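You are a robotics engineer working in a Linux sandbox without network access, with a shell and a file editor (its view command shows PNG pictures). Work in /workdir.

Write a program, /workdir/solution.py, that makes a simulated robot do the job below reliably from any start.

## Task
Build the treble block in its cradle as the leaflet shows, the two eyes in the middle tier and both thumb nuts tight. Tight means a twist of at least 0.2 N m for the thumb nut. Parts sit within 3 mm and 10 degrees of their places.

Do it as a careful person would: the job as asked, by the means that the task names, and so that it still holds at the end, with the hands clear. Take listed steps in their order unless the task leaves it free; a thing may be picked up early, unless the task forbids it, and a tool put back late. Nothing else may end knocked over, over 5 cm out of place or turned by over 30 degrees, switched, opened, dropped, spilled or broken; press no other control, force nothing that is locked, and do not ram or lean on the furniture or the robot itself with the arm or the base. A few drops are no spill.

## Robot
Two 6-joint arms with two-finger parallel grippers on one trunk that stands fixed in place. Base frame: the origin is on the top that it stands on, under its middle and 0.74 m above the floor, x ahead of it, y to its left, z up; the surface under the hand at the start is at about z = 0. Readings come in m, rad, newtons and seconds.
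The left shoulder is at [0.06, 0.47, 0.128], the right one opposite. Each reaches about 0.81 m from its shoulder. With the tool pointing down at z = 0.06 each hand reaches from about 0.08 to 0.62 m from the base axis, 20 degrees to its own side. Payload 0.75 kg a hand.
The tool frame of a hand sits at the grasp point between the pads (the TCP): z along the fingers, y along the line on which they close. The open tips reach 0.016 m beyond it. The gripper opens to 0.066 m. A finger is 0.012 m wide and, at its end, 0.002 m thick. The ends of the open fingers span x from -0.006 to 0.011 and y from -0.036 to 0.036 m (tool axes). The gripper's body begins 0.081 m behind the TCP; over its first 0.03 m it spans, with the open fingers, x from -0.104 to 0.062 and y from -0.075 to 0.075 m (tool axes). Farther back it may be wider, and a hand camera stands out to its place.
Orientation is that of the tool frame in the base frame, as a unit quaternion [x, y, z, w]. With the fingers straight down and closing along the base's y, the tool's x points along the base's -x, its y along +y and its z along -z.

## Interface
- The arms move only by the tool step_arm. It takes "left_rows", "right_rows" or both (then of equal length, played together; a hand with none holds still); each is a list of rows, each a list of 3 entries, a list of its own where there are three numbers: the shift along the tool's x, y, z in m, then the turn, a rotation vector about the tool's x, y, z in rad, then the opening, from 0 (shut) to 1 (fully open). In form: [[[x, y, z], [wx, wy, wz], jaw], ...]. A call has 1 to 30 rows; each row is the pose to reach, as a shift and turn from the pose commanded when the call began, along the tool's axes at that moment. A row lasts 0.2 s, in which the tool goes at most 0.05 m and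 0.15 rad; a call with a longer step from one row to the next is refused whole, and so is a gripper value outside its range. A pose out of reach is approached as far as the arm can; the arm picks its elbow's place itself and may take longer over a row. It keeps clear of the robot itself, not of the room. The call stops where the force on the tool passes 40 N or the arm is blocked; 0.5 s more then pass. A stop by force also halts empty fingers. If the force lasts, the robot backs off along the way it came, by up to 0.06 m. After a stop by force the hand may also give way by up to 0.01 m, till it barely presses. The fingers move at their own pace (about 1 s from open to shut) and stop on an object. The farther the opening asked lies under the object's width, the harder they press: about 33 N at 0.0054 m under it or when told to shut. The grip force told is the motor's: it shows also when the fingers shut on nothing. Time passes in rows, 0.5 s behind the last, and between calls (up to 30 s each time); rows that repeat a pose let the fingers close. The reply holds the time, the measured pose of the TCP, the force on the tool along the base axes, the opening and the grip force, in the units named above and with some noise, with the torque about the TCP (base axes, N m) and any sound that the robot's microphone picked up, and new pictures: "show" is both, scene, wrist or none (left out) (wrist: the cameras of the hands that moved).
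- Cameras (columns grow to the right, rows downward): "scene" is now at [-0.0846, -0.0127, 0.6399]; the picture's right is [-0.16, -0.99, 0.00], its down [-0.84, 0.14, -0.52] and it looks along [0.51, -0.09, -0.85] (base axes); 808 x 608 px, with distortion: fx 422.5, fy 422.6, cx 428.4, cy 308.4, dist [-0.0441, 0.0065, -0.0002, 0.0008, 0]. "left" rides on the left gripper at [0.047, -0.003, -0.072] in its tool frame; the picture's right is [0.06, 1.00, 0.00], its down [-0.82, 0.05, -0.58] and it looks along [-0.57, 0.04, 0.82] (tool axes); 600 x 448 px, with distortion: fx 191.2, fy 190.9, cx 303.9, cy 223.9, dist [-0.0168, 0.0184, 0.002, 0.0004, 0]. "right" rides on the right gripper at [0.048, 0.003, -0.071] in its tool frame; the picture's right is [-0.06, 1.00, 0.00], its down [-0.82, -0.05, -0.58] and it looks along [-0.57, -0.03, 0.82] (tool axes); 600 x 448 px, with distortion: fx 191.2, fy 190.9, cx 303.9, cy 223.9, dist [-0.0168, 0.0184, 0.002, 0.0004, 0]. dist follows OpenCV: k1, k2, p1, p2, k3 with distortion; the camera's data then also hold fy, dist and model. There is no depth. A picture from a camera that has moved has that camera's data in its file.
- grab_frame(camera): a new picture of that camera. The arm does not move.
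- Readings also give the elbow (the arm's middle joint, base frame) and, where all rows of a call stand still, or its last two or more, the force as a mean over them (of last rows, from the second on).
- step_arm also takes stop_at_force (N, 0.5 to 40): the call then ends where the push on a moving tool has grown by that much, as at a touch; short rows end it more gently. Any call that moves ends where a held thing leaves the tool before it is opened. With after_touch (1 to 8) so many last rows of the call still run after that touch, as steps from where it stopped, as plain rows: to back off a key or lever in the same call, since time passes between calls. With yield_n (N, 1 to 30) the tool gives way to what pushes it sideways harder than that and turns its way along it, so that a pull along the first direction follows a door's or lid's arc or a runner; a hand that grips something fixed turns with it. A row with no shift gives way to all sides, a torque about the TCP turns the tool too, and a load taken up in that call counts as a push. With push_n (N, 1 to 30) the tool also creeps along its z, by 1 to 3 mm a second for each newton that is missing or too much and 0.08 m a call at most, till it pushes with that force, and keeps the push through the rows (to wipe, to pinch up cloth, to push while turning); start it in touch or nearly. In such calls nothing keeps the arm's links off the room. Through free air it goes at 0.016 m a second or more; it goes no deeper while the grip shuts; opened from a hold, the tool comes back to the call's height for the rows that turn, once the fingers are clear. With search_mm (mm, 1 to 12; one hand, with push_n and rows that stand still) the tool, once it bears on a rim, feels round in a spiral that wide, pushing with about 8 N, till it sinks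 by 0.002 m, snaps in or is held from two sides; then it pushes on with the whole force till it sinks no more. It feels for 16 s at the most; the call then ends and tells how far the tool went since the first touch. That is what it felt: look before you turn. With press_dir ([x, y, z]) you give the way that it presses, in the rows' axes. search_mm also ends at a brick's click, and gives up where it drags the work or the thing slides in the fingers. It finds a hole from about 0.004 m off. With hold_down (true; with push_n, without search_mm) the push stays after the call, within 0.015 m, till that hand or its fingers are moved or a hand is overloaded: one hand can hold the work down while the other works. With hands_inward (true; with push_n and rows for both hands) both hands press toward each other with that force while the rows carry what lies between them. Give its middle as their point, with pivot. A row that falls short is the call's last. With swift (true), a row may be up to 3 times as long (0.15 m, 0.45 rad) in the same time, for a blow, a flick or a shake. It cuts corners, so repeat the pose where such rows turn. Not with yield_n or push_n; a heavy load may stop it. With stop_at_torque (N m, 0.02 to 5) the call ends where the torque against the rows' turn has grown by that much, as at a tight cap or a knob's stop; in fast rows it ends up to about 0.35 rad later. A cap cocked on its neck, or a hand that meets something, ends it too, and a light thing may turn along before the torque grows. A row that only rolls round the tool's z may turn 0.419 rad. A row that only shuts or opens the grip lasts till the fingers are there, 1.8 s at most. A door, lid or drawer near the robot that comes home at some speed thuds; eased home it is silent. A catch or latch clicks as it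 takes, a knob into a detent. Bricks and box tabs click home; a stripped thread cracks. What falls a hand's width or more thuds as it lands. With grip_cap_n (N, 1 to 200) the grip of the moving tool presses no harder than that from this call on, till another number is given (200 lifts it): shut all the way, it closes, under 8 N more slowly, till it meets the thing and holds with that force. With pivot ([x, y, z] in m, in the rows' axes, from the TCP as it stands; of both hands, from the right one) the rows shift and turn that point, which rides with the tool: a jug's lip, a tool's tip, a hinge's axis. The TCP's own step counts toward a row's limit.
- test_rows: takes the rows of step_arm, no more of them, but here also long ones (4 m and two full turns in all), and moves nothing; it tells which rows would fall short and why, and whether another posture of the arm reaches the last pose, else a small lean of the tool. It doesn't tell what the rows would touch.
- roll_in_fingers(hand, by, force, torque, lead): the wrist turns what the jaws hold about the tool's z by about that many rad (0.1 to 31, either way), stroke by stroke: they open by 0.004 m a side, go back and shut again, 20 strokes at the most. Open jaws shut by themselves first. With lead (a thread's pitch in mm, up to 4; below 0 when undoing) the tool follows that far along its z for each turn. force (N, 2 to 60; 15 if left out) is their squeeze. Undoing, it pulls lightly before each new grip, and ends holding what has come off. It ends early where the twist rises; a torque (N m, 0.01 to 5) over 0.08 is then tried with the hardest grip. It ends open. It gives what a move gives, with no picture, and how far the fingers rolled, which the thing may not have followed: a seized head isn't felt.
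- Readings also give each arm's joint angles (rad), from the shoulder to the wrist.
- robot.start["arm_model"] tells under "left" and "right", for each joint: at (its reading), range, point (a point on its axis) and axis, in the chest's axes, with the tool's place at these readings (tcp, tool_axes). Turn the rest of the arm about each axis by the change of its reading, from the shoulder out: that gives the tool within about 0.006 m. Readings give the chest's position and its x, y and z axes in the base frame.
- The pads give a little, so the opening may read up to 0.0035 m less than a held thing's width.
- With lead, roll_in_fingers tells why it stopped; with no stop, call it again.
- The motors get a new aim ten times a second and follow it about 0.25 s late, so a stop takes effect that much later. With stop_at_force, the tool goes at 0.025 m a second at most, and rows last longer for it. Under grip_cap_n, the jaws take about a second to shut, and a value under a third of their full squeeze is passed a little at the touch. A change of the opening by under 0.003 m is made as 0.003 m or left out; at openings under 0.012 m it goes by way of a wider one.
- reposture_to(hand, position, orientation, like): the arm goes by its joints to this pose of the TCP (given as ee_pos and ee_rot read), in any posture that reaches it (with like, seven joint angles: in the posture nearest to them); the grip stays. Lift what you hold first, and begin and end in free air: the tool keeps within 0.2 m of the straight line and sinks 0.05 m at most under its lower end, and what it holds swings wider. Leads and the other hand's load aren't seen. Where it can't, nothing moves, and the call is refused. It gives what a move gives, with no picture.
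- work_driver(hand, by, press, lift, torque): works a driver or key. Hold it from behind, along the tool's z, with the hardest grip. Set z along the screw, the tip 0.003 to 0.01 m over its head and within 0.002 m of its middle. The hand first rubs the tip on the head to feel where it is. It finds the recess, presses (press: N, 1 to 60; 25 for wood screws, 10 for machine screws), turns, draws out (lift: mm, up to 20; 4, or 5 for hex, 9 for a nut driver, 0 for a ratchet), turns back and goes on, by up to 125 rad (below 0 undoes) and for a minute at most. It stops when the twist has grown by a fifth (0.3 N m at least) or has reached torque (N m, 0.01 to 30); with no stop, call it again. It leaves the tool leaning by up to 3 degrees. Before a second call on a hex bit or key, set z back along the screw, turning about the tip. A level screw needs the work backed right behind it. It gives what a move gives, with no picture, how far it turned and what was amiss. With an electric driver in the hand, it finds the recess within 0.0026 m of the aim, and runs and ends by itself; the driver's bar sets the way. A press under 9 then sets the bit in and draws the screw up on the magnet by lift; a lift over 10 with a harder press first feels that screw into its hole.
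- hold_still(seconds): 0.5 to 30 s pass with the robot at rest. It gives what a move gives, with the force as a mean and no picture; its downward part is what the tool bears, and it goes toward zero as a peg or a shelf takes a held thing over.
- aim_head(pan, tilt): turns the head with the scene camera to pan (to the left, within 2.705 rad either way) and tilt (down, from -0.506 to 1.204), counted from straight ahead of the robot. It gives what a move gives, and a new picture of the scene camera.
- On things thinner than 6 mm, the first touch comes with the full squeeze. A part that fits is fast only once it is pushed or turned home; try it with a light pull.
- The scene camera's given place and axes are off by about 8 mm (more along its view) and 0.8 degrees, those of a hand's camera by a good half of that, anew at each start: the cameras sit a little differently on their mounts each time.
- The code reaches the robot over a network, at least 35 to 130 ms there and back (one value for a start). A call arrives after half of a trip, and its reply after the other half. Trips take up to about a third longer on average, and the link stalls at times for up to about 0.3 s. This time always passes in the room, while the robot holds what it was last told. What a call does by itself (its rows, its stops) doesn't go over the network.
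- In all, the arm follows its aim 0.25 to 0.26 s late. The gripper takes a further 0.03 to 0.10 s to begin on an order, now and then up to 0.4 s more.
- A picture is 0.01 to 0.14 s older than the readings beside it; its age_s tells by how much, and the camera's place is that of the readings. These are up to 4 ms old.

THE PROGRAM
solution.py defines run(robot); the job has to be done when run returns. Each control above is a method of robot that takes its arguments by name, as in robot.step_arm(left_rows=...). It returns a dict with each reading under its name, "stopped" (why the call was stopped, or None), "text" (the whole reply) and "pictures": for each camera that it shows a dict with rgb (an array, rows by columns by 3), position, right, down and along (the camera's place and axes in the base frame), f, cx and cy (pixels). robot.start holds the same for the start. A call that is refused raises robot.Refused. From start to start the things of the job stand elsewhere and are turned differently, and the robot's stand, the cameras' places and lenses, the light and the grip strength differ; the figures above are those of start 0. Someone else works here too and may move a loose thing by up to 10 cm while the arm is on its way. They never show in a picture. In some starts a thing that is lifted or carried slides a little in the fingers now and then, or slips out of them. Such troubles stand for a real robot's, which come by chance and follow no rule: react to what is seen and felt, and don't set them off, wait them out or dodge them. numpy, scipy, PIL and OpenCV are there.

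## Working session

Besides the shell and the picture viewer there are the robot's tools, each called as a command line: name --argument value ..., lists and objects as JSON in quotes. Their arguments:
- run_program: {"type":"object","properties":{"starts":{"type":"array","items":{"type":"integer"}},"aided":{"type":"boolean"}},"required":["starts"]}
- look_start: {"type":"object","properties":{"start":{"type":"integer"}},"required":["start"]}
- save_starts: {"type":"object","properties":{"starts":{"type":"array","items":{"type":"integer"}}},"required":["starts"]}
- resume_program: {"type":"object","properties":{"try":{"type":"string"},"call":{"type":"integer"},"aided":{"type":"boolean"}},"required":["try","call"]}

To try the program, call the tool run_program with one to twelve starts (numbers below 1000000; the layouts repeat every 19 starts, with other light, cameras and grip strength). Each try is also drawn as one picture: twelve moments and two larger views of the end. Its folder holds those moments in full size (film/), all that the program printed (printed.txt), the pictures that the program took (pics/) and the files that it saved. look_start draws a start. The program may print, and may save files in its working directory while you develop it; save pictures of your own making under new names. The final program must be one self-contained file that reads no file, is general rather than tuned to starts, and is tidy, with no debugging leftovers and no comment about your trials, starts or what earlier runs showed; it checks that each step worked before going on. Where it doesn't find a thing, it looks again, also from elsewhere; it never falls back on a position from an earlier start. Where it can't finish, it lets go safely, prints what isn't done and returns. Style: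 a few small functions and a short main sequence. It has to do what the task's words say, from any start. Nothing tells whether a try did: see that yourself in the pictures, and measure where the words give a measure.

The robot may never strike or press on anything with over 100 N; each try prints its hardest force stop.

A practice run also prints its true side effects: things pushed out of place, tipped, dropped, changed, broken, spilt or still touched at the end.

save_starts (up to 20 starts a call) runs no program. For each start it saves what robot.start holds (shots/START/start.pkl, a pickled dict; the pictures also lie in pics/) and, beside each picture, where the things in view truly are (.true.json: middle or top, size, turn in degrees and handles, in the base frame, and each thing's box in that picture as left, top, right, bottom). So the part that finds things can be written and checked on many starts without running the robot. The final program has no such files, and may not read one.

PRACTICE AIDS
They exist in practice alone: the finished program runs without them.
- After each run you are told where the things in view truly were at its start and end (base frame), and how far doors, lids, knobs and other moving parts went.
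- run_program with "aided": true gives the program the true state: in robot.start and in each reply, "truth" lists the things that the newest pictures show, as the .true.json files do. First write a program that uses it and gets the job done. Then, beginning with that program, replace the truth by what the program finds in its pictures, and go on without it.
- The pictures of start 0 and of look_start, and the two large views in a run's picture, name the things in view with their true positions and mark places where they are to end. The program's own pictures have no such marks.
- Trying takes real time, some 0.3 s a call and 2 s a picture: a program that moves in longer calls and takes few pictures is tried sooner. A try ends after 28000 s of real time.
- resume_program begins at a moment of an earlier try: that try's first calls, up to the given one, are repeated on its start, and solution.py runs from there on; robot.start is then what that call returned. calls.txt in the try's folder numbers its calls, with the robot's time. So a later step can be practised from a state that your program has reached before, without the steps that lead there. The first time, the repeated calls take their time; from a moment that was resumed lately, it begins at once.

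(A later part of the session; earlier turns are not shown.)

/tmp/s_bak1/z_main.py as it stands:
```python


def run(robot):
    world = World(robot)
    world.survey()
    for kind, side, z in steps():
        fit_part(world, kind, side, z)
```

```bash
cd /workdir && wc -l s/*.py && cat mk && ls
```

```text
  154 s/a_geo.py
  146 s/b_shapes.py
  283 s/c_view.py
  109 s/d_belief.py
  190 s/e_arm.py
  212 s/f_plan.py
  319 s/g_world.py
  335 s/h_work.py
   24 s/z_main.py
 1772 total
#!/bin/bash
cd /workdir
if [ "$1" = final ]; then cat s/[a-z]_*.py | grep -v '#DBG' > solution.py
else cat s/[a-z]_*.py w/log2.py > solution.py; fi
if [ "$1" = from ]; then python3 - "$2" "$3" <<'P'
import sys,glob,pickle,base64,zlib
d=glob.glob(f'runs/{sys.argv[1]}*/states.pkl')[0]; n,blob=pickle.load(open(d,'rb'))[int(sys.argv[2])]
open('solution.py','a').write(f"import base64,zlib\nRESUME=({n},zlib.decompress(base64.b64decode({base64.b64encode(zlib.compress(blob))!r}))); RESUME_STEP={sys.argv[2]}\n")
print(d.split('/')[1],'call',n)
P
fi
python3 -m py_compile solution.py
__pycache__
mk
pics
runs
s
shots
solution.py
start0
w
```

```bash
cd /workdir && cat s/a_geo.py s/b_shapes.py
```

```text
"""Builds the treble block in its cradle with two soft, roughly calibrated arms.

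The head camera finds the parts. A sweep of the hand cameras then calibrates the arms, and every later
picture refines the arm, the parts and the grip in one filter. Lengths are in m; the shapes are in mm.
"""
import itertools

import cv2
import numpy as np
from scipy.spatial.transform import Rotation

MM = 1e-3
UP = np.array([0, 0, 1.0])
SIDES = {"left": 1, "right": -1}


class Failure(Exception):
    """The job cannot be finished."""


class Trouble(Failure):
    """A step has not worked, but may be tried again."""


class Stopped(Trouble):
    """The robot has cut a move short."""


# ---------------------------------------------------------------- poses

def pose(R=np.eye(3), p=(0, 0, 0)):
    T = np.eye(4)
    T[:3, :3], T[:3, 3] = R, p
    return T


def turn(axis, angle):
    i, j = (axis + 1) % 3, (axis + 2) % 3
    R = np.eye(3)
    R[i, i] = R[j, j] = np.cos(angle)
    R[j, i] = np.sin(angle)
    R[i, j] = -R[j, i]
    return R


def flat(x=0, y=0, yaw=0, z=0):
    return pose(turn(2, yaw), (x, y, z))


def shifted(T, by):
    return pose(T[:3, :3], T[:3, 3] + by)


def inv(T):
    return pose(T[:3, :3].T, -T[:3, :3].T @ T[:3, 3])


def apply(T, points):
    return points @ T[:3, :3].T + T[:3, 3]


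def twist(x):
    return pose(Rotation.from_rotvec(x[3:]).as_matrix(), x[:3])


def untwist(T):
    return np.r_[T[:3, 3], Rotation.from_matrix(T[:3, :3]).as_rotvec()]


def adjoint(T):
    R = T[:3, :3]
    return np.block([[R, np.cross(T[:3, 3], R.T).T], [np.zeros((3, 3)), R]])


def yaw_of(T):
    return np.arctan2(T[1, 0], T[0, 0])


def tilt_of(T):
    return np.arccos(np.clip(T[2, 2], -1, 1))


def upright(T, z=0):
    return flat(T[0, 3], T[1, 3], yaw_of(T), z)


def spread(shift, angle):
    """Standard deviations of a pose from mm and mrad, each one number or three."""
    return np.r_[np.broadcast_to(shift, 3), np.broadcast_to(angle, 3)] * 1e-3


def gap(A, B):
    return np.hypot(*(A[:2, 3] - B[:2, 3]))


# ---------------------------------------------------------------- arm kinematics

UPPER_ARM, FOREARM, HAND = np.array([0.05955, 0, 0.3]), 0.3, 0.1997
LOWEST = np.array([-2.9, -1.7, 0.34, -2.9, 0.25, -2.95])
HIGHEST = np.array([2.9, 1.15, 2.9, 2.9, 2.14, 2.95])
FLANGE = turn(1, np.pi / 2)
DOWN = np.diag([-1.0, 1, -1])


def shoulder(side):
    return np.array([0.06, 0.47 * SIDES[side], 0.128])


def chain(q, side):
    """The tool's pose, and the axis of each joint with a point on it."""
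    R0 = turn(2, q[0])
    R1 = R0 @ turn(1, q[1])
    R2 = R1 @ turn(1, q[2] - np.pi / 2)
    R3 = R2 @ turn(0, q[3])
    R5 = R3 @ turn(1, q[4]) @ turn(0, q[5])
    root = shoulder(side)
    elbow = root + R1 @ UPPER_ARM
    wrist = elbow + R2[:, 0] * FOREARM
    axes = np.array([UP, R0[:, 1], R0[:, 1], R2[:, 0], R3[:, 1], R5[:, 0]])
    return pose(R5 @ FLANGE, wrist + R5[:, 0] * HAND), axes, np.array([root, root, elbow, wrist, wrist, wrist])


def forward(q, side):
    return chain(q, side)[0]


def inverse(T, side):
    """Joint angles for a tool pose, elbow up. Out of reach, the arm comes out fully stretched."""
    wrist = T[:3, 3] - T[:3, 2] * HAND - shoulder(side)
    upper, kink = np.linalg.norm(UPPER_ARM), np.arctan2(UPPER_ARM[0], UPPER_ARM[2])
    bend = np.arccos(np.clip((wrist @ wrist - upper ** 2 - FOREARM ** 2) / (2 * upper * FOREARM), -1, 1))
    q0 = np.arctan2(wrist[1], wrist[0])
    q1 = np.arctan2(np.hypot(*wrist[:2]), wrist[2]) - kink
    q1 -= np.arctan2(FOREARM * np.sin(bend), upper + FOREARM * np.cos(bend))
    M = (turn(2, q0) @ turn(1, q1 + bend + kink - np.pi / 2)).T @ T[:3, :3] @ FLANGE.T
    return np.array([q0, q1, bend + kink, np.arctan2(M[1, 0], -M[2, 0]),
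                     np.arccos(np.clip(M[0, 0], -1, 1)), np.arctan2(M[0, 1], M[0, 2])])


def room_to_limits(q):
    return min((q - LOWEST).min(), (HIGHEST - q).min())


def weight_torques(q, side):
    """What the arm's own weight asks of each joint, N m."""
    T, axes, at = chain(q, side)
    links = ((1, 0.8, 0.25 * at[1] + 0.75 * at[2]), (2, 0.33, 0.65 * at[2] + 0.35 * at[3]),
             (3, 0.41, 0.16 * at[2] + 0.84 * at[3]), (5, 0.715, apply(T, np.array([-0.008, 0, -0.1]))))
    torques = np.zeros(6)
    for joint, mass, middle in links:
        arm = middle - at[:joint + 1]
        torques[:joint + 1] += 9.81 * mass * (arm[:, 0] * axes[:joint + 1, 1] - arm[:, 1] * axes[:joint + 1, 0])
    return torques


# ---------------------------------------------------------------- shapes

def oval(a, b, power=2.0, x=0, y=0, span=np.pi, n=48):
    angle = np.linspace(-span, span, n, endpoint=span < np.pi)
    c, s = np.cos(angle), np.sin(angle)
    r = (abs(c) ** power + abs(s) ** power) ** (-1 / power)
    return np.c_[x + a * r * c, y + b * r * s]


def circle(r, x=0, y=0):
    return oval(r, r, 2, x, y)


def box(a, b, x=0):
    return np.array([[x + a, b], [x - a, b], [x - a, -b], [x + a, -b]], float)


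def oval_end(a, b, power, cut):
    return oval(a, b, power, span=np.arctan2((1 - (cut / a) ** power) ** (1 / power), cut / a), n=33)


class Prism:
    """An outline with holes, drawn up from z0 to z1, with points and tangents along its rims."""

    def __init__(self, loops, z0, z1, top, side=None, walls=None, foot=True):
        self.loops = [np.array(loop) * MM for loop in loops]
        self.z0, self.z1, self.top, self.side, self.walls = z0 * MM, z1 * MM, top, side, walls
        self.middle = (self.loops[0].min(0) + self.loops[0].max(0)) / 2
        self.radius = np.linalg.norm(self.loops[0] - self.middle, axis=1).max()
        rims = [self.rim(loop, self.z1) for loop in self.loops]
        self.rims = np.vstack(rims + [self.rim(self.loops[0], self.z0 + 0.7 * MM)] * foot)
        self.corner = self.middle - self.radius - 0.3 * MM
        solid = np.zeros((int(2 * self.radius / 1e-4) + 8,) * 2, np.uint8)
        cv2.fillPoly(solid, [np.round((loop - self.corner) / 1e-4).astype(np.int32) for loop in self.loops], 1)
        self.solid = cv2.erode(solid, np.ones((5, 5))) > 0

    @staticmethod
    def rim(loop, z):
        step = np.roll(loop, -1, 0) - loop
        length = np.linalg.norm(step, axis=1)
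        run = np.r_[0, np.cumsum(length)]
        n = int(run[-1] / (1.5 * MM))
        at = (np.arange(n) + 0.5) * run[-1] / n
        i = np.searchsorted(run, at) - 1
        along = step[i] / length[i, None]
        return np.c_[loop[i] + (at - run[i])[:, None] * along, np.full(n, z), along, np.zeros(n)]

    def outline(self, scale=1.0):
        """The outer loop at the top, then at the foot."""
        loop = self.middle + (self.loops[0] - self.middle) * scale
        return np.vstack([np.c_[loop, np.full(len(loop), z)] for z in (self.z1, self.z0)])

    def edges(self, eye):
        """Rows of point and tangent, with the upright edges as they show from the eye."""
        if not self.walls:
            return self.rims
        corners = self.loops[0]
        if self.walls == "round":
            d = eye[:2] - self.middle
            angle = np.arctan2(d[1], d[0]) + np.array([1, -1]) * np.arccos(min(1, self.radius / np.hypot(*d)))
            corners = self.middle + self.radius * np.c_[np.cos(angle), np.sin(angle)]
        z = np.arange(self.z0 + MM, self.z1, 1.5 * MM)
        lines = np.c_[np.repeat(corners, len(z), 0), np.tile(z, len(corners)), np.tile(UP, (len(z) * len(corners), 1))]
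        return np.vstack([self.rims, lines])

    def hides(self, points, eye):
        """Whether the prism lies between each point and the eye."""
        ray, off = eye - points + 1e-9, points[:, :2] - self.middle
        through = (np.array([[self.z0 + 1e-4], [self.z1 - 1e-4]]) - points[:, 2]) / ray[:, 2]
        square = (ray[:, :2] ** 2).sum(1)
        nearest = -(off * ray[:, :2]).sum(1) / square
        half = np.sqrt(np.maximum(nearest ** 2 - ((off ** 2).sum(1) - self.radius ** 2) / square, 0))
        enter = np.maximum(np.maximum(through.min(0), nearest - half), 0)
        leave = np.minimum(np.minimum(through.max(0), nearest + half), 1)
        hidden = leave > enter
        t = enter[hidden, None] + (leave - enter)[hidden, None] * np.linspace(0.04, 0.96, 9)
        cell = (points[hidden, None, :2] + t[..., None] * ray[hidden, None, :2] - self.corner) / 1e-4 + 0.5
        hidden[hidden] = self.solid[cell[..., 1].astype(int), cell[..., 0].astype(int)].any(1)
        return hidden


BOLT = 46
BOARD, CHEEK_TOP, POST_TOP, STUD_TOP = 12 * MM, 12 * MM, 96 * MM, 109 * MM


def make_shapes():
    plate = oval(63, 29, 2.78, n=96)
    holes = [box(5, 5, BOLT), box(5, 5, -BOLT), circle(6.5)]
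    spacer = [oval_end(63, 29, 2.78, 35) - [BOLT, 0], box(5, 5)]
    jaw = np.vstack([oval_end(63.8, 29.8, 2.78, 30), [[30, 36], [80, 36], [80, -36], [30, -36]]])

    def eye(inner, outer):
        x = outer + 14.4
        return [Prism([circle(outer, x), circle(inner, x)], 3.8, 12.6, "steel"),
                Prism([circle(outer - 2, x), circle(inner + 2, x)], 12.6, 14.7, "steel", foot=False),
                Prism(spacer, 0, 16.3, "steel", "mirror")]

    return {
        "cradle": [Prism([box(90, 55)], 0, 11.5, "board", "board")]
        + [Prism([jaw * s], 12, 18, "blue") for s in (1, -1)]
        + [Prism([circle(3.7, x, y)], 12, 12.3, None, foot=False) for x in (75.1, -75.1) for y in (44.1, -44.1)],
        "bolted cheek": [Prism([plate], 0, 11.1, "oak", "oak"), Prism([circle(6)], 12, 94.4, "post", "post", "round")]
        + [Prism([box(4.5, 4.5, x)], 12, 94, "post", "post", "flat") for x in (BOLT, -BOLT)]
        + [Prism([circle(3, x)], 94, 106.8, None, None, "round", False) for x in (BOLT, -BOLT)],
        "partition": [Prism([plate] + holes, 0, 9.3, "oak", "oak")],
        "strapped cheek": [Prism([plate], 0, 9.9, "oak", "oak"),
                           Prism([oval(55.5, 10.6, 7.5, n=96)] + holes, 10, 13.9, "steel", foot=False)],
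        "wooden spacer": [Prism(spacer, 0, 16.3, "red", "red")],
        "small eye": eye(6.5, 14), "large eye": eye(13, 21),
        "bush": [Prism([circle(9.7), circle(6.8)], 0, 16, "brass", "brass", "round")],
        "sheave": [Prism([circle(25.85), circle(10.75)], 0, 15.5, "dark", "dark")],
        "nut": [Prism([circle(12.4), circle(3.6)], 3, 13, "brass", "brass", "round")],
    }


SHAPES = make_shapes()
BODIES = {kind: np.vstack([prism.outline(scale) for prism in prisms for scale in (1, 0.7, 0.35)])
          for kind, prisms in SHAPES.items()}
ONE_WAY_UP = ("bolted cheek", "strapped cheek", "nut")
LOOKS_ALIKE = {"cradle": 2, "bolted cheek": 2, "partition": 2, "strapped cheek": 2, "wooden spacer": 1,
               "small eye": 1, "large eye": 1, "bush": 24, "sheave": 24, "nut": 24}  # times in a full turn
FINGER = ((16, -3.5, 8.5, 2), (0, -8, 13, 8), (-20, -14, 19, 17), (-40, -21, 26, 23), (-55, -26, 30, 24),
          (-81, -19, 24, 24))  # sections: z, x from, x to, thickness
HAND_BOXES = (((-19, -75, -108), (25, 75, -77)), ((24, -10, -90), (65, 10, -67)), ((-50, -22, -140), (25, 22, -85)),
              ((-104, -26, -140), (-50, 26, -92)), ((-30, -30, -230), (30, 30, -140)))


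def hand_cloud():
    """Points on the fingers when shut, the way each moves as they open, and points on the rest of the hand."""
    sections, fingers, body = np.array(FINGER[::-1], float), [], []
    for z in np.r_[16:-20:-3, -20:-82:-5]:
        x0, x1, thick = (np.interp(z, sections[:, 0], sections[:, k]) for k in (1, 2, 3))
        ring = box((x1 - x0) / 2, thick / 2, (x0 + x1) / 2) + [0, thick / 2]
        for a, b in zip(ring, np.roll(ring, 1, 0)):
            fingers += [[*p, z] for p in np.linspace(a, b, int(np.hypot(*(b - a)) / 5) + 1, endpoint=False)]
    for (low, high), step in zip(HAND_BOXES, (5, 5, 8, 8, 15)):
        grid = np.stack(np.meshgrid(*[np.linspace(a, b, (b - a) // step + 2) for a, b in zip(low, high)]), -1)
        body.append(grid[(np.isclose(grid, low) | np.isclose(grid, high)).any(-1)])
    fingers, body = np.array(fingers), np.vstack(body)
    points = np.vstack([fingers, fingers * [1, -1, 1], body]) * MM
    return points, np.outer(np.repeat([0.5, -0.5, 0], [len(fingers), len(fingers), len(body)]), [0, 1, 0])


HAND_POINTS, HAND_SPREAD = hand_cloud()
```

```bash
cd /workdir && cat s/h_work.py s/z_main.py
```

```text
# ---------------------------------------------------------------- the leaflet's steps

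LEFT, MIDDLE, RIGHT = 1, 0, -1
TIER, PARTITION, THREAD_START = 17 * MM, 10 * MM, 102 * MM


def steps():
    """Kind, place along the block and height over the bolted cheek's underside, in the leaflet's order."""
    found, z = [("bolted cheek", MIDDLE, 0)], CHEEK_TOP
    for left, right, lid in (("wooden spacer", "wooden spacer", "partition"), ("small eye", "large eye", "partition"),
                             ("wooden spacer", "wooden spacer", "strapped cheek")):
        found += [(left, LEFT, z), (right, RIGHT, z), ("bush", MIDDLE, z), ("sheave", MIDDLE, z), (lid, MIDDLE, z + TIER)]
        z += TIER + PARTITION
    return found + [("nut", LEFT, THREAD_START), ("nut", RIGHT, THREAD_START)]


def seat_for(world, kind, side, z):
    if kind == "bolted cheek":
        return Seat(flat(z=BOARD), world.one("cradle"), (6 * MM,))
    cheek = world.one("bolted cheek")
    T = flat(yaw=np.pi * (side * cheek.T[1, 0] < 0)) @ flat(abs(side) * BOLT * MM, z=z)
    if kind == "nut":  # at the end of its reach the hand has to lean a little
        away = min((((cheek.T @ T)[:3, 3] - shoulder(s)) * [1, 1, 0] for s in SIDES), key=np.linalg.norm)
        lean = np.cross(away, UP) * max(0, 1 - 0.552 / np.linalg.norm(away)) / HAND
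        T = T @ twist(np.r_[0, 0, 0, lean @ (cheek.T @ T)[:3, :3]])
    rims = {"nut": (STUD_TOP - z,), "bush": (POST_TOP - z,), "sheave": (POST_TOP - z, 16 * MM)}
    return Seat(T, cheek, rims.get(kind, (STUD_TOP - z, POST_TOP - z)))


# ---------------------------------------------------------------- taking and putting

def offset(thing, T):
    """How far the thing is from T: sideways at the worse of its ends, upward, and by its tilt."""
    reach = 0.046 if LOOKS_ALIKE[thing.kind] == 2 else 0.007 * (LOOKS_ALIKE[thing.kind] == 1)
    seen = inv(T) @ thing.place()
    ends = apply(seen, np.array([[reach, 0, 0], [-reach, 0, 0]]))
    return np.hypot(ends[:, 0] - [reach, -reach], ends[:, 1]).max(), seen[2, 3], np.arccos(min(1, seen[2, 2]))


def pick(world, way):
    """Takes the part and lifts it."""
    arm, thing = way.arm, way.thing
    hold = flat(yaw=way.yaw, z=way.drop) @ way.grip.tool
    arm.jaw = way.grip.opening
    arm.travel(arm.joints_for(shifted(thing.T @ hold, UP * (HOVER + 0.015))), world.relief())
    for height in (HOVER, 0, 0, 0, 0):
        arm.come_down(shifted(thing.T @ hold, UP * height), 0.015 if height else 0.03, show=True)
        shares = world.look(arm)
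        if shares.get(thing, 0) < 0.35:
            world.things.remove(thing)
            raise Trouble(f"the {thing.kind} is not where it was")
        if height and world.take_stock(arm.view, arm.camera, shares):
            raise Trouble("things have been moved")
        miss = arm.tool()[:3, 3] - (thing.T @ hold)[:3, 3]
        print("  pick", (miss / MM - UP * height / MM).round(1), "share %.2f" % shares[thing])  #DBG
        if np.hypot(*miss[:2]) < 2 * MM and miss[2] < 1.5 * MM:
            break
    else:
        raise Trouble(f"the fingers do not get round the {thing.kind}")
    way.origin = arm.tool()
    arm.set_jaw(0)
    print("  width %.1f of %.1f" % (arm.width / MM, way.grip.width / MM), arm.reply[arm.side + "_grasp_force"])  #DBG
    if not -5 * MM < arm.width - way.grip.width < 2 * MM:
        world.things.remove(thing)
        raise Trouble(f"the {thing.kind} is not between the fingers")
    world.belief.attach(thing, arm)
    world.belief.doubt(thing, spread((1.5, 1.5, 0.2), (8, 8, 50)), keep=1)
    arm.line(shifted(arm.tool(arm.goal), UP * 0.03), show=True)
    thing.share = shares[thing]
    watch_load(world, arm, reach=7)
    print("  in hand", (untwist(hold @ thing.T) * 1e3).round(1))  #DBG


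def watch_load(world, arm, reach=4):
    """Takes in a picture of what the hand holds, which may have slid since the last one."""
    thing = arm.load
    world.belief.doubt(thing, adjoint(inv(thing.T)) * spread(0.1, (2, 5, 2)), keep=1)
    share = world.look(arm, reach=reach).get(thing, 0)
    if share < 0.8 * thing.share:
        world.belief.doubt(thing, adjoint(inv(thing.T)) * spread((4, 0.5, 4), (15, 120, 30)), keep=1)
        before = thing.T  #DBG
        for wide in (20, 6):
            world.track(arm.view, arm.camera, [thing], wide)
        print("slid?", thing.kind, "%.2f %.2f" % (thing.share, share), (untwist(thing.T @ inv(before)) * 1e3).round(1))  #DBG
        share = world.look(arm).get(thing, 0)
    if share < 0.45:
        raise Trouble(f"the {thing.kind} has slipped")
    thing.share = share


def line_up(world, arm, seat, height, tolerance):
    """Comes down to this height over the seat, again and again, till the part is right above it."""
    for attempt in range(10):
        arm.come_down(seat.place(height) @ inv(arm.load.T), 0.01, show=True)
        watch_load(world, arm)
        print("  line %.0f" % (height / MM), (untwist(inv(seat.place(height)) @ arm.load.place()) * 1e3).round(1), "%.2f" % arm.load.share)  #DBG
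        aside, _, tilt = offset(arm.load, seat.place(height))
        if aside < tolerance * (1 + attempt / 6) and tilt < 0.03:
            return
    raise Trouble(f"the {arm.load.kind} cannot be lined up")


def lower(world, arm, seat, height):
    """Lowers the part to this height over its seat, by steps short enough to press but lightly if it catches."""
    start = offset(arm.load, seat.place())[1]
    for step in np.linspace(start, height, int(abs(start - height) / 0.02) + 2)[1:]:
        arm.line(seat.place(step) @ inv(arm.load.T), step=4 * MM)
        print("  lower %.0f" % (step / MM), (untwist(inv(seat.place(step)) @ arm.load.place()) * 1e3).round(1), np.round(arm.reply[arm.side + "_contact_force"], 1))  #DBG
        if offset(arm.load, seat.place(step))[1] > 2.5 * MM:
            arm.settle()
            print("  settle", (untwist(inv(seat.place(step)) @ arm.load.place()) * 1e3).round(1), np.round(arm.reply[arm.side + "_contact_force"], 1))  #DBG
        for radius in (2.5 * MM, 4.5 * MM):
            if offset(arm.load, seat.place(step))[1] > 3.5 * MM:
                before = offset(arm.load, seat.place(step))[1]  #DBG
                arm.wiggle(radius, show=True)
                watch_load(world, arm)
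                print("wiggle", arm.load.kind, "%.0f %.1f" % (step / MM, before / MM), (untwist(inv(seat.place(step)) @ arm.load.place()) * 1e3).round(1), np.round(arm.reply[arm.side + "_contact_force"], 1))  #DBG
        _, high, tilt = offset(arm.load, seat.place(step))
        if high > 3.5 * MM or tilt > 0.05:
            return False
    return True


def thread_on(world, arm, seat, drop):
    """Brings the held part over its seat, past each rim, and down."""
    above = seat.place(seat.rims[0] + 0.02) @ inv(arm.load.T)
    aside = (shoulder(arm.side) * [1, 0.3, 0] - above[:3, 3]) * [1, 1, 0]
    arm.travel(arm.joints_for(shifted(above, 0.06 * aside / np.linalg.norm(aside) + UP * 0.012)), world.relief(), show=True)
    watch_load(world, arm)
    for attempt in range(8):
        height = offset(arm.load, seat.place())[1]
        ahead = [rim for rim in seat.rims if rim - 6.5 * MM < height]
        if ahead:
            if ahead[0] < seat.rims[0] and height > ahead[0] + 0.02:
                lower(world, arm, seat, ahead[0] + 0.014)
            line_up(world, arm, seat, ahead[0] + 4 * MM, 2 * MM if seat.base is None else MM if ahead[1:] else 0.6 * MM)
            height = max(drop, ahead[0] - 10 * MM)
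            if lower(world, arm, seat, height) and height == drop:
                return
        elif lower(world, arm, seat, drop) or offset(arm.load, seat.place())[1] < FARTHEST_DROP:
            return
        else:
            arm.line(seat.place(offset(arm.load, seat.place())[1] + 5 * MM) @ inv(arm.load.T))
    raise Trouble(f"the {arm.load.kind} catches on its way down")


def let_go(world, arm, opening, T):
    """Opens the hand on a part that is to lie at T, and makes sure that it stays there as the hand rises."""
    thing, low = arm.load, arm.tool(arm.goal)
    arm.set_jaw(opening)
    thing.holder = arm.load = None
    for attempt in range(3):
        thing.T = T
        world.belief.doubt(thing, spread((1, 1, 2), (20, 20, 40)))
        arm.line(shifted(low, UP * 0.014), show=True)
        share = world.look(arm).get(thing, 0)
        aside, high, tilt = offset(thing, T)
        print("  put", (untwist(inv(T) @ thing.T) * 1e3).round(1), "share %.2f" % share)  #DBG
        if share > 0.5 and high < 2.5 * MM and tilt < 0.05:
            return
        print("not seated", thing.kind, (untwist(inv(T) @ thing.T) * 1e3).round(1), "share %.2f" % share)  #DBG
        arm.wiggle(3 * MM)
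        arm.line(low)
    raise Trouble(f"the {thing.kind} does not lie in its place")


def put(world, way, seat):
    arm, thing = way.arm, way.arm.load
    thread_on(world, arm, seat, way.drop)
    if seat.base and thing.kind != "bolted cheek":
        world.belief.doubt(seat.base, spread((0.5, 0.5, 0), (0.5, 0.5, 8)), keep=1)
    if seat.base and thing.kind == "nut":
        screw_on(world, way, thing, seat)
    else:
        let_go(world, arm, way.grip.opening, seat.place())
    thing.built = seat.base is not None
    if not thing.built:
        thing.T = upright(thing.T)
        world.belief.doubt(thing, LYING)
    arm.line(shifted(arm.tool(arm.goal), UP * (seat.rims[0] + 0.012)), step=0.015)


# ---------------------------------------------------------------- the thumb nuts

STROKE, TIGHT, WRIST_FRICTION = 2.7, 0.2, 0.055


def grip_anew(world, way, nut, angle):
    """Opens the fingers, turns the wrist back, and centres the hand on the nut. Tells if the nut is in sight."""
    arm = way.arm
    arm.jaw = way.grip.opening
    arm.roll(angle, 0.41, show=True)
    world.belief.doubt(nut, spread((0.6, 0.6, 1), (5, 5, 0)), keep=1)
    share = world.look(arm, reach=6).get(nut, 0)
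    miss = arm.tool()[:3, 3] - nut.T[:3, 3] - UP * way.grip.tool[2, 3]
    print("  regrip", (miss / MM).round(1), "share %.2f" % share, "z %.1f" % (nut.T[2, 3] / MM))  #DBG
    if np.hypot(*miss[:2]) > 1.5 * MM or abs(miss[2]) > 2.5 * MM:
        arm.come_down(pose(arm.tool(arm.goal)[:3, :3], arm.tool()[:3, 3] - miss), 0.006)
    return share > 0.35


def run_down(arm, run):
    """One stroke of the wrist, slower near the end of the thread. Tells if a twist has ended it."""
    arm.jaw = 0
    arm.sink(0.7 * MM if run > 0.5 * MM else 2 * MM)
    try:
        arm.roll(STROKE, 0.41 if run < 2.8 * MM else 0.21, stop_at_torque=0.75 * TIGHT)
    except Stopped:
        return True
    return False


def tighten(arm):
    """Turns on slowly till the fingers slip. Returns the twist that they have put on the nut."""
    arm.jaw, twists = 0, []
    for _ in range(7):
        arm.roll(arm.command[5] + 0.04, 0.05)
        twists.append(-np.dot(arm.reply[arm.side + "_wrist_torque"], arm.tool()[:3, 2]) - WRIST_FRICTION)
        print("  twist %.2f lag %.0f w %.1f" % (twists[-1], (arm.command[5] - arm.q[5]) * 1e3, arm.width / MM), (arm.tool()[:3, 3] / MM).round(1), arm.reply[arm.side + "_grasp_force"])  #DBG
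    return np.convolve(twists, np.ones(3) / 3, "valid").max()


def screw_on(world, way, nut, seat):
    """Runs a nut that sits on its stud down the thread, stroke by stroke, and tightens it."""
    arm, resists, twists = way.arm, False, [0]
    nut.T = upright(nut.place(), nut.place()[2, 3])
    nut.holder = arm.load = None
    world.belief.doubt(nut, spread(1, (10, 10, 0)))
    for stroke in range(20):
        if arm.jaw > 0 or stroke:
            felt = abs(arm.width - way.grip.width) < 4 * MM
            if not grip_anew(world, way, nut, 0.17 * len(twists) - 0.17 - STROKE) and not felt:
                raise Trouble("the nut is not on its stud")
        run = seat.place()[2, 3] - nut.T[2, 3]
        if resists and run > 2.5 * MM:
            twists.append(tighten(arm))
            resists = twists[-1] > TIGHT / 2
        else:
            resists = run_down(arm, run)
        print("  stroke", stroke, resists, "q %.2f lag %.0f w %.1f" % (arm.q[5], (arm.command[5] - arm.q[5]) * 1e3, arm.width / MM), arm.reply[arm.side + "_contact_force"], arm.reply[arm.side + "_wrist_torque"])  #DBG
        if max(twists) > TIGHT * (1.4 if len(twists) < 5 else 1.1):
            print("tight after", stroke, "%.1f" % (run / MM), np.round(twists[1:], 2), arm.reply[arm.side + "_grasp_force"])  #DBG
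            arm.set_jaw(way.grip.opening)
            return
    raise Failure("the nut does not get tight")


# ---------------------------------------------------------------- after a mishap

def free_hand(world, way):
    """Lays what the hand still holds back where it was taken, opens the hand, and raises it."""
    arm, thing = way.arm, way.thing
    if arm.load:
        arm.set_jaw(0)
        if arm.width > 5 * MM:
            arm.travel(arm.joints_for(shifted(way.origin, UP * HOVER)), world.relief())
            arm.come_down(shifted(way.origin, UP * 2 * MM), 0.02)
        thing.T = thing.place()
        thing.holder = arm.load = None
        world.things.remove(thing)
    arm.set_jaw(max(way.grip.opening, arm.width + PLAY))
    arm.travel(arm.raised(arm.goal, 0.03), world.relief(), show=True)


def find_on_posts(world, way, seat):
    """Looks for a part that has left the hand over its seat: it lies there, or has stuck on its way down."""
    arm, thing = way.arm, way.thing

    def share_at(height):
        thing.T = seat.place(height)
        edges = world.edges_in(arm.view, arm.camera, [thing]).get(thing)
        return 0 if edges is None else edge_evidence(arm.view, edges, inv(arm.camera.place()) @ thing.T, 2)[2]

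    world.things += [thing] * (thing not in world.things)
    thing.T = seat.place(max(np.arange(0, seat.rims[0] + 0.003, 0.002), key=share_at))
    world.belief.doubt(thing, spread((1, 1, 2), (40, 40, 40)))
    share = world.track(arm.view, arm.camera, [thing]).get(thing, 0)
    aside, high, tilt = offset(thing, seat.place())
    print("on posts?", thing.kind, "%.2f" % share, (untwist(inv(seat.place()) @ thing.T) * 1e3).round(1))  #DBG
    if share < 0.5:
        world.things.remove(thing)
    elif thing.kind == "nut":
        screw_on(world, way, thing, seat)
        thing.built = True
    else:
        thing.built = aside < 3 * MM and high < 2.5 * MM and tilt < 0.05


def recover(world, way, seat):
    """Frees the hand and finds out where things are now."""
    arm, thing = way.arm, way.thing
    for attempt in range(3):
        try:
            free_hand(world, way)
            break
        except Stopped as trouble:
            print(trouble)
    else:
        raise Trouble(f"the {arm.side} hand does not get free")
    shares = world.look(arm)
    if gap(thing.T, seat.place()) < 0.02 and not thing.built:
        find_on_posts(world, way, seat)
    else:
        world.take_stock(arm.view, arm.camera, shares)
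    if world.missing():
        world.recount()


def fit_part(world, kind, side, z):
    """Brings a part of this kind to its seat, by way of the table where one grip will not do."""
    in_work, barred = [], []
    for attempt in range(9):
        if not world.loose(kind):
            world.recount()
        things = [thing for thing in in_work if thing in world.loose()] or world.loose(kind)
        if not things:
            raise Trouble(f"no {kind} was found")
        seat = seat_for(world, kind, side, z)
        take, give, to = plan_move(world, things, seat, barred)
        in_work = [take.thing]
        try:
            for arm in world.arms:
                if arm is not take.arm:
                    world.park(arm)
            pick(world, take)
            put(world, give, to.turned(give.yaw - take.yaw))
        except Trouble as trouble:
            print("Trying again, as", trouble)
            barred.append((take.arm, take.grip))
            recover(world, take, seat.turned(give.yaw - take.yaw))
        if take.thing.built:
            return
    raise Trouble(f"the {kind} cannot be got into its place")


def leave(world):
    """Opens the hands and takes them clear."""
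    for arm in world.arms:
        try:
            arm.load = None
            arm.set_jaw(arm.width + 2 * PLAY)
            world.park(arm)
        except Stopped as trouble:
            print(trouble)


def run(robot):
    world, to_do = World(robot), steps()
    try:
        world.survey()
        while to_do:
            fit_part(world, *to_do[0])
            to_do.pop(0)
        print("The block is built and both nuts are tight.")
    except (Failure, robot.Refused) as trouble:
        print(f"Stopped, as {trouble}. Not fitted:", ", ".join(step[0] for step in to_do))
    leave(world)
```

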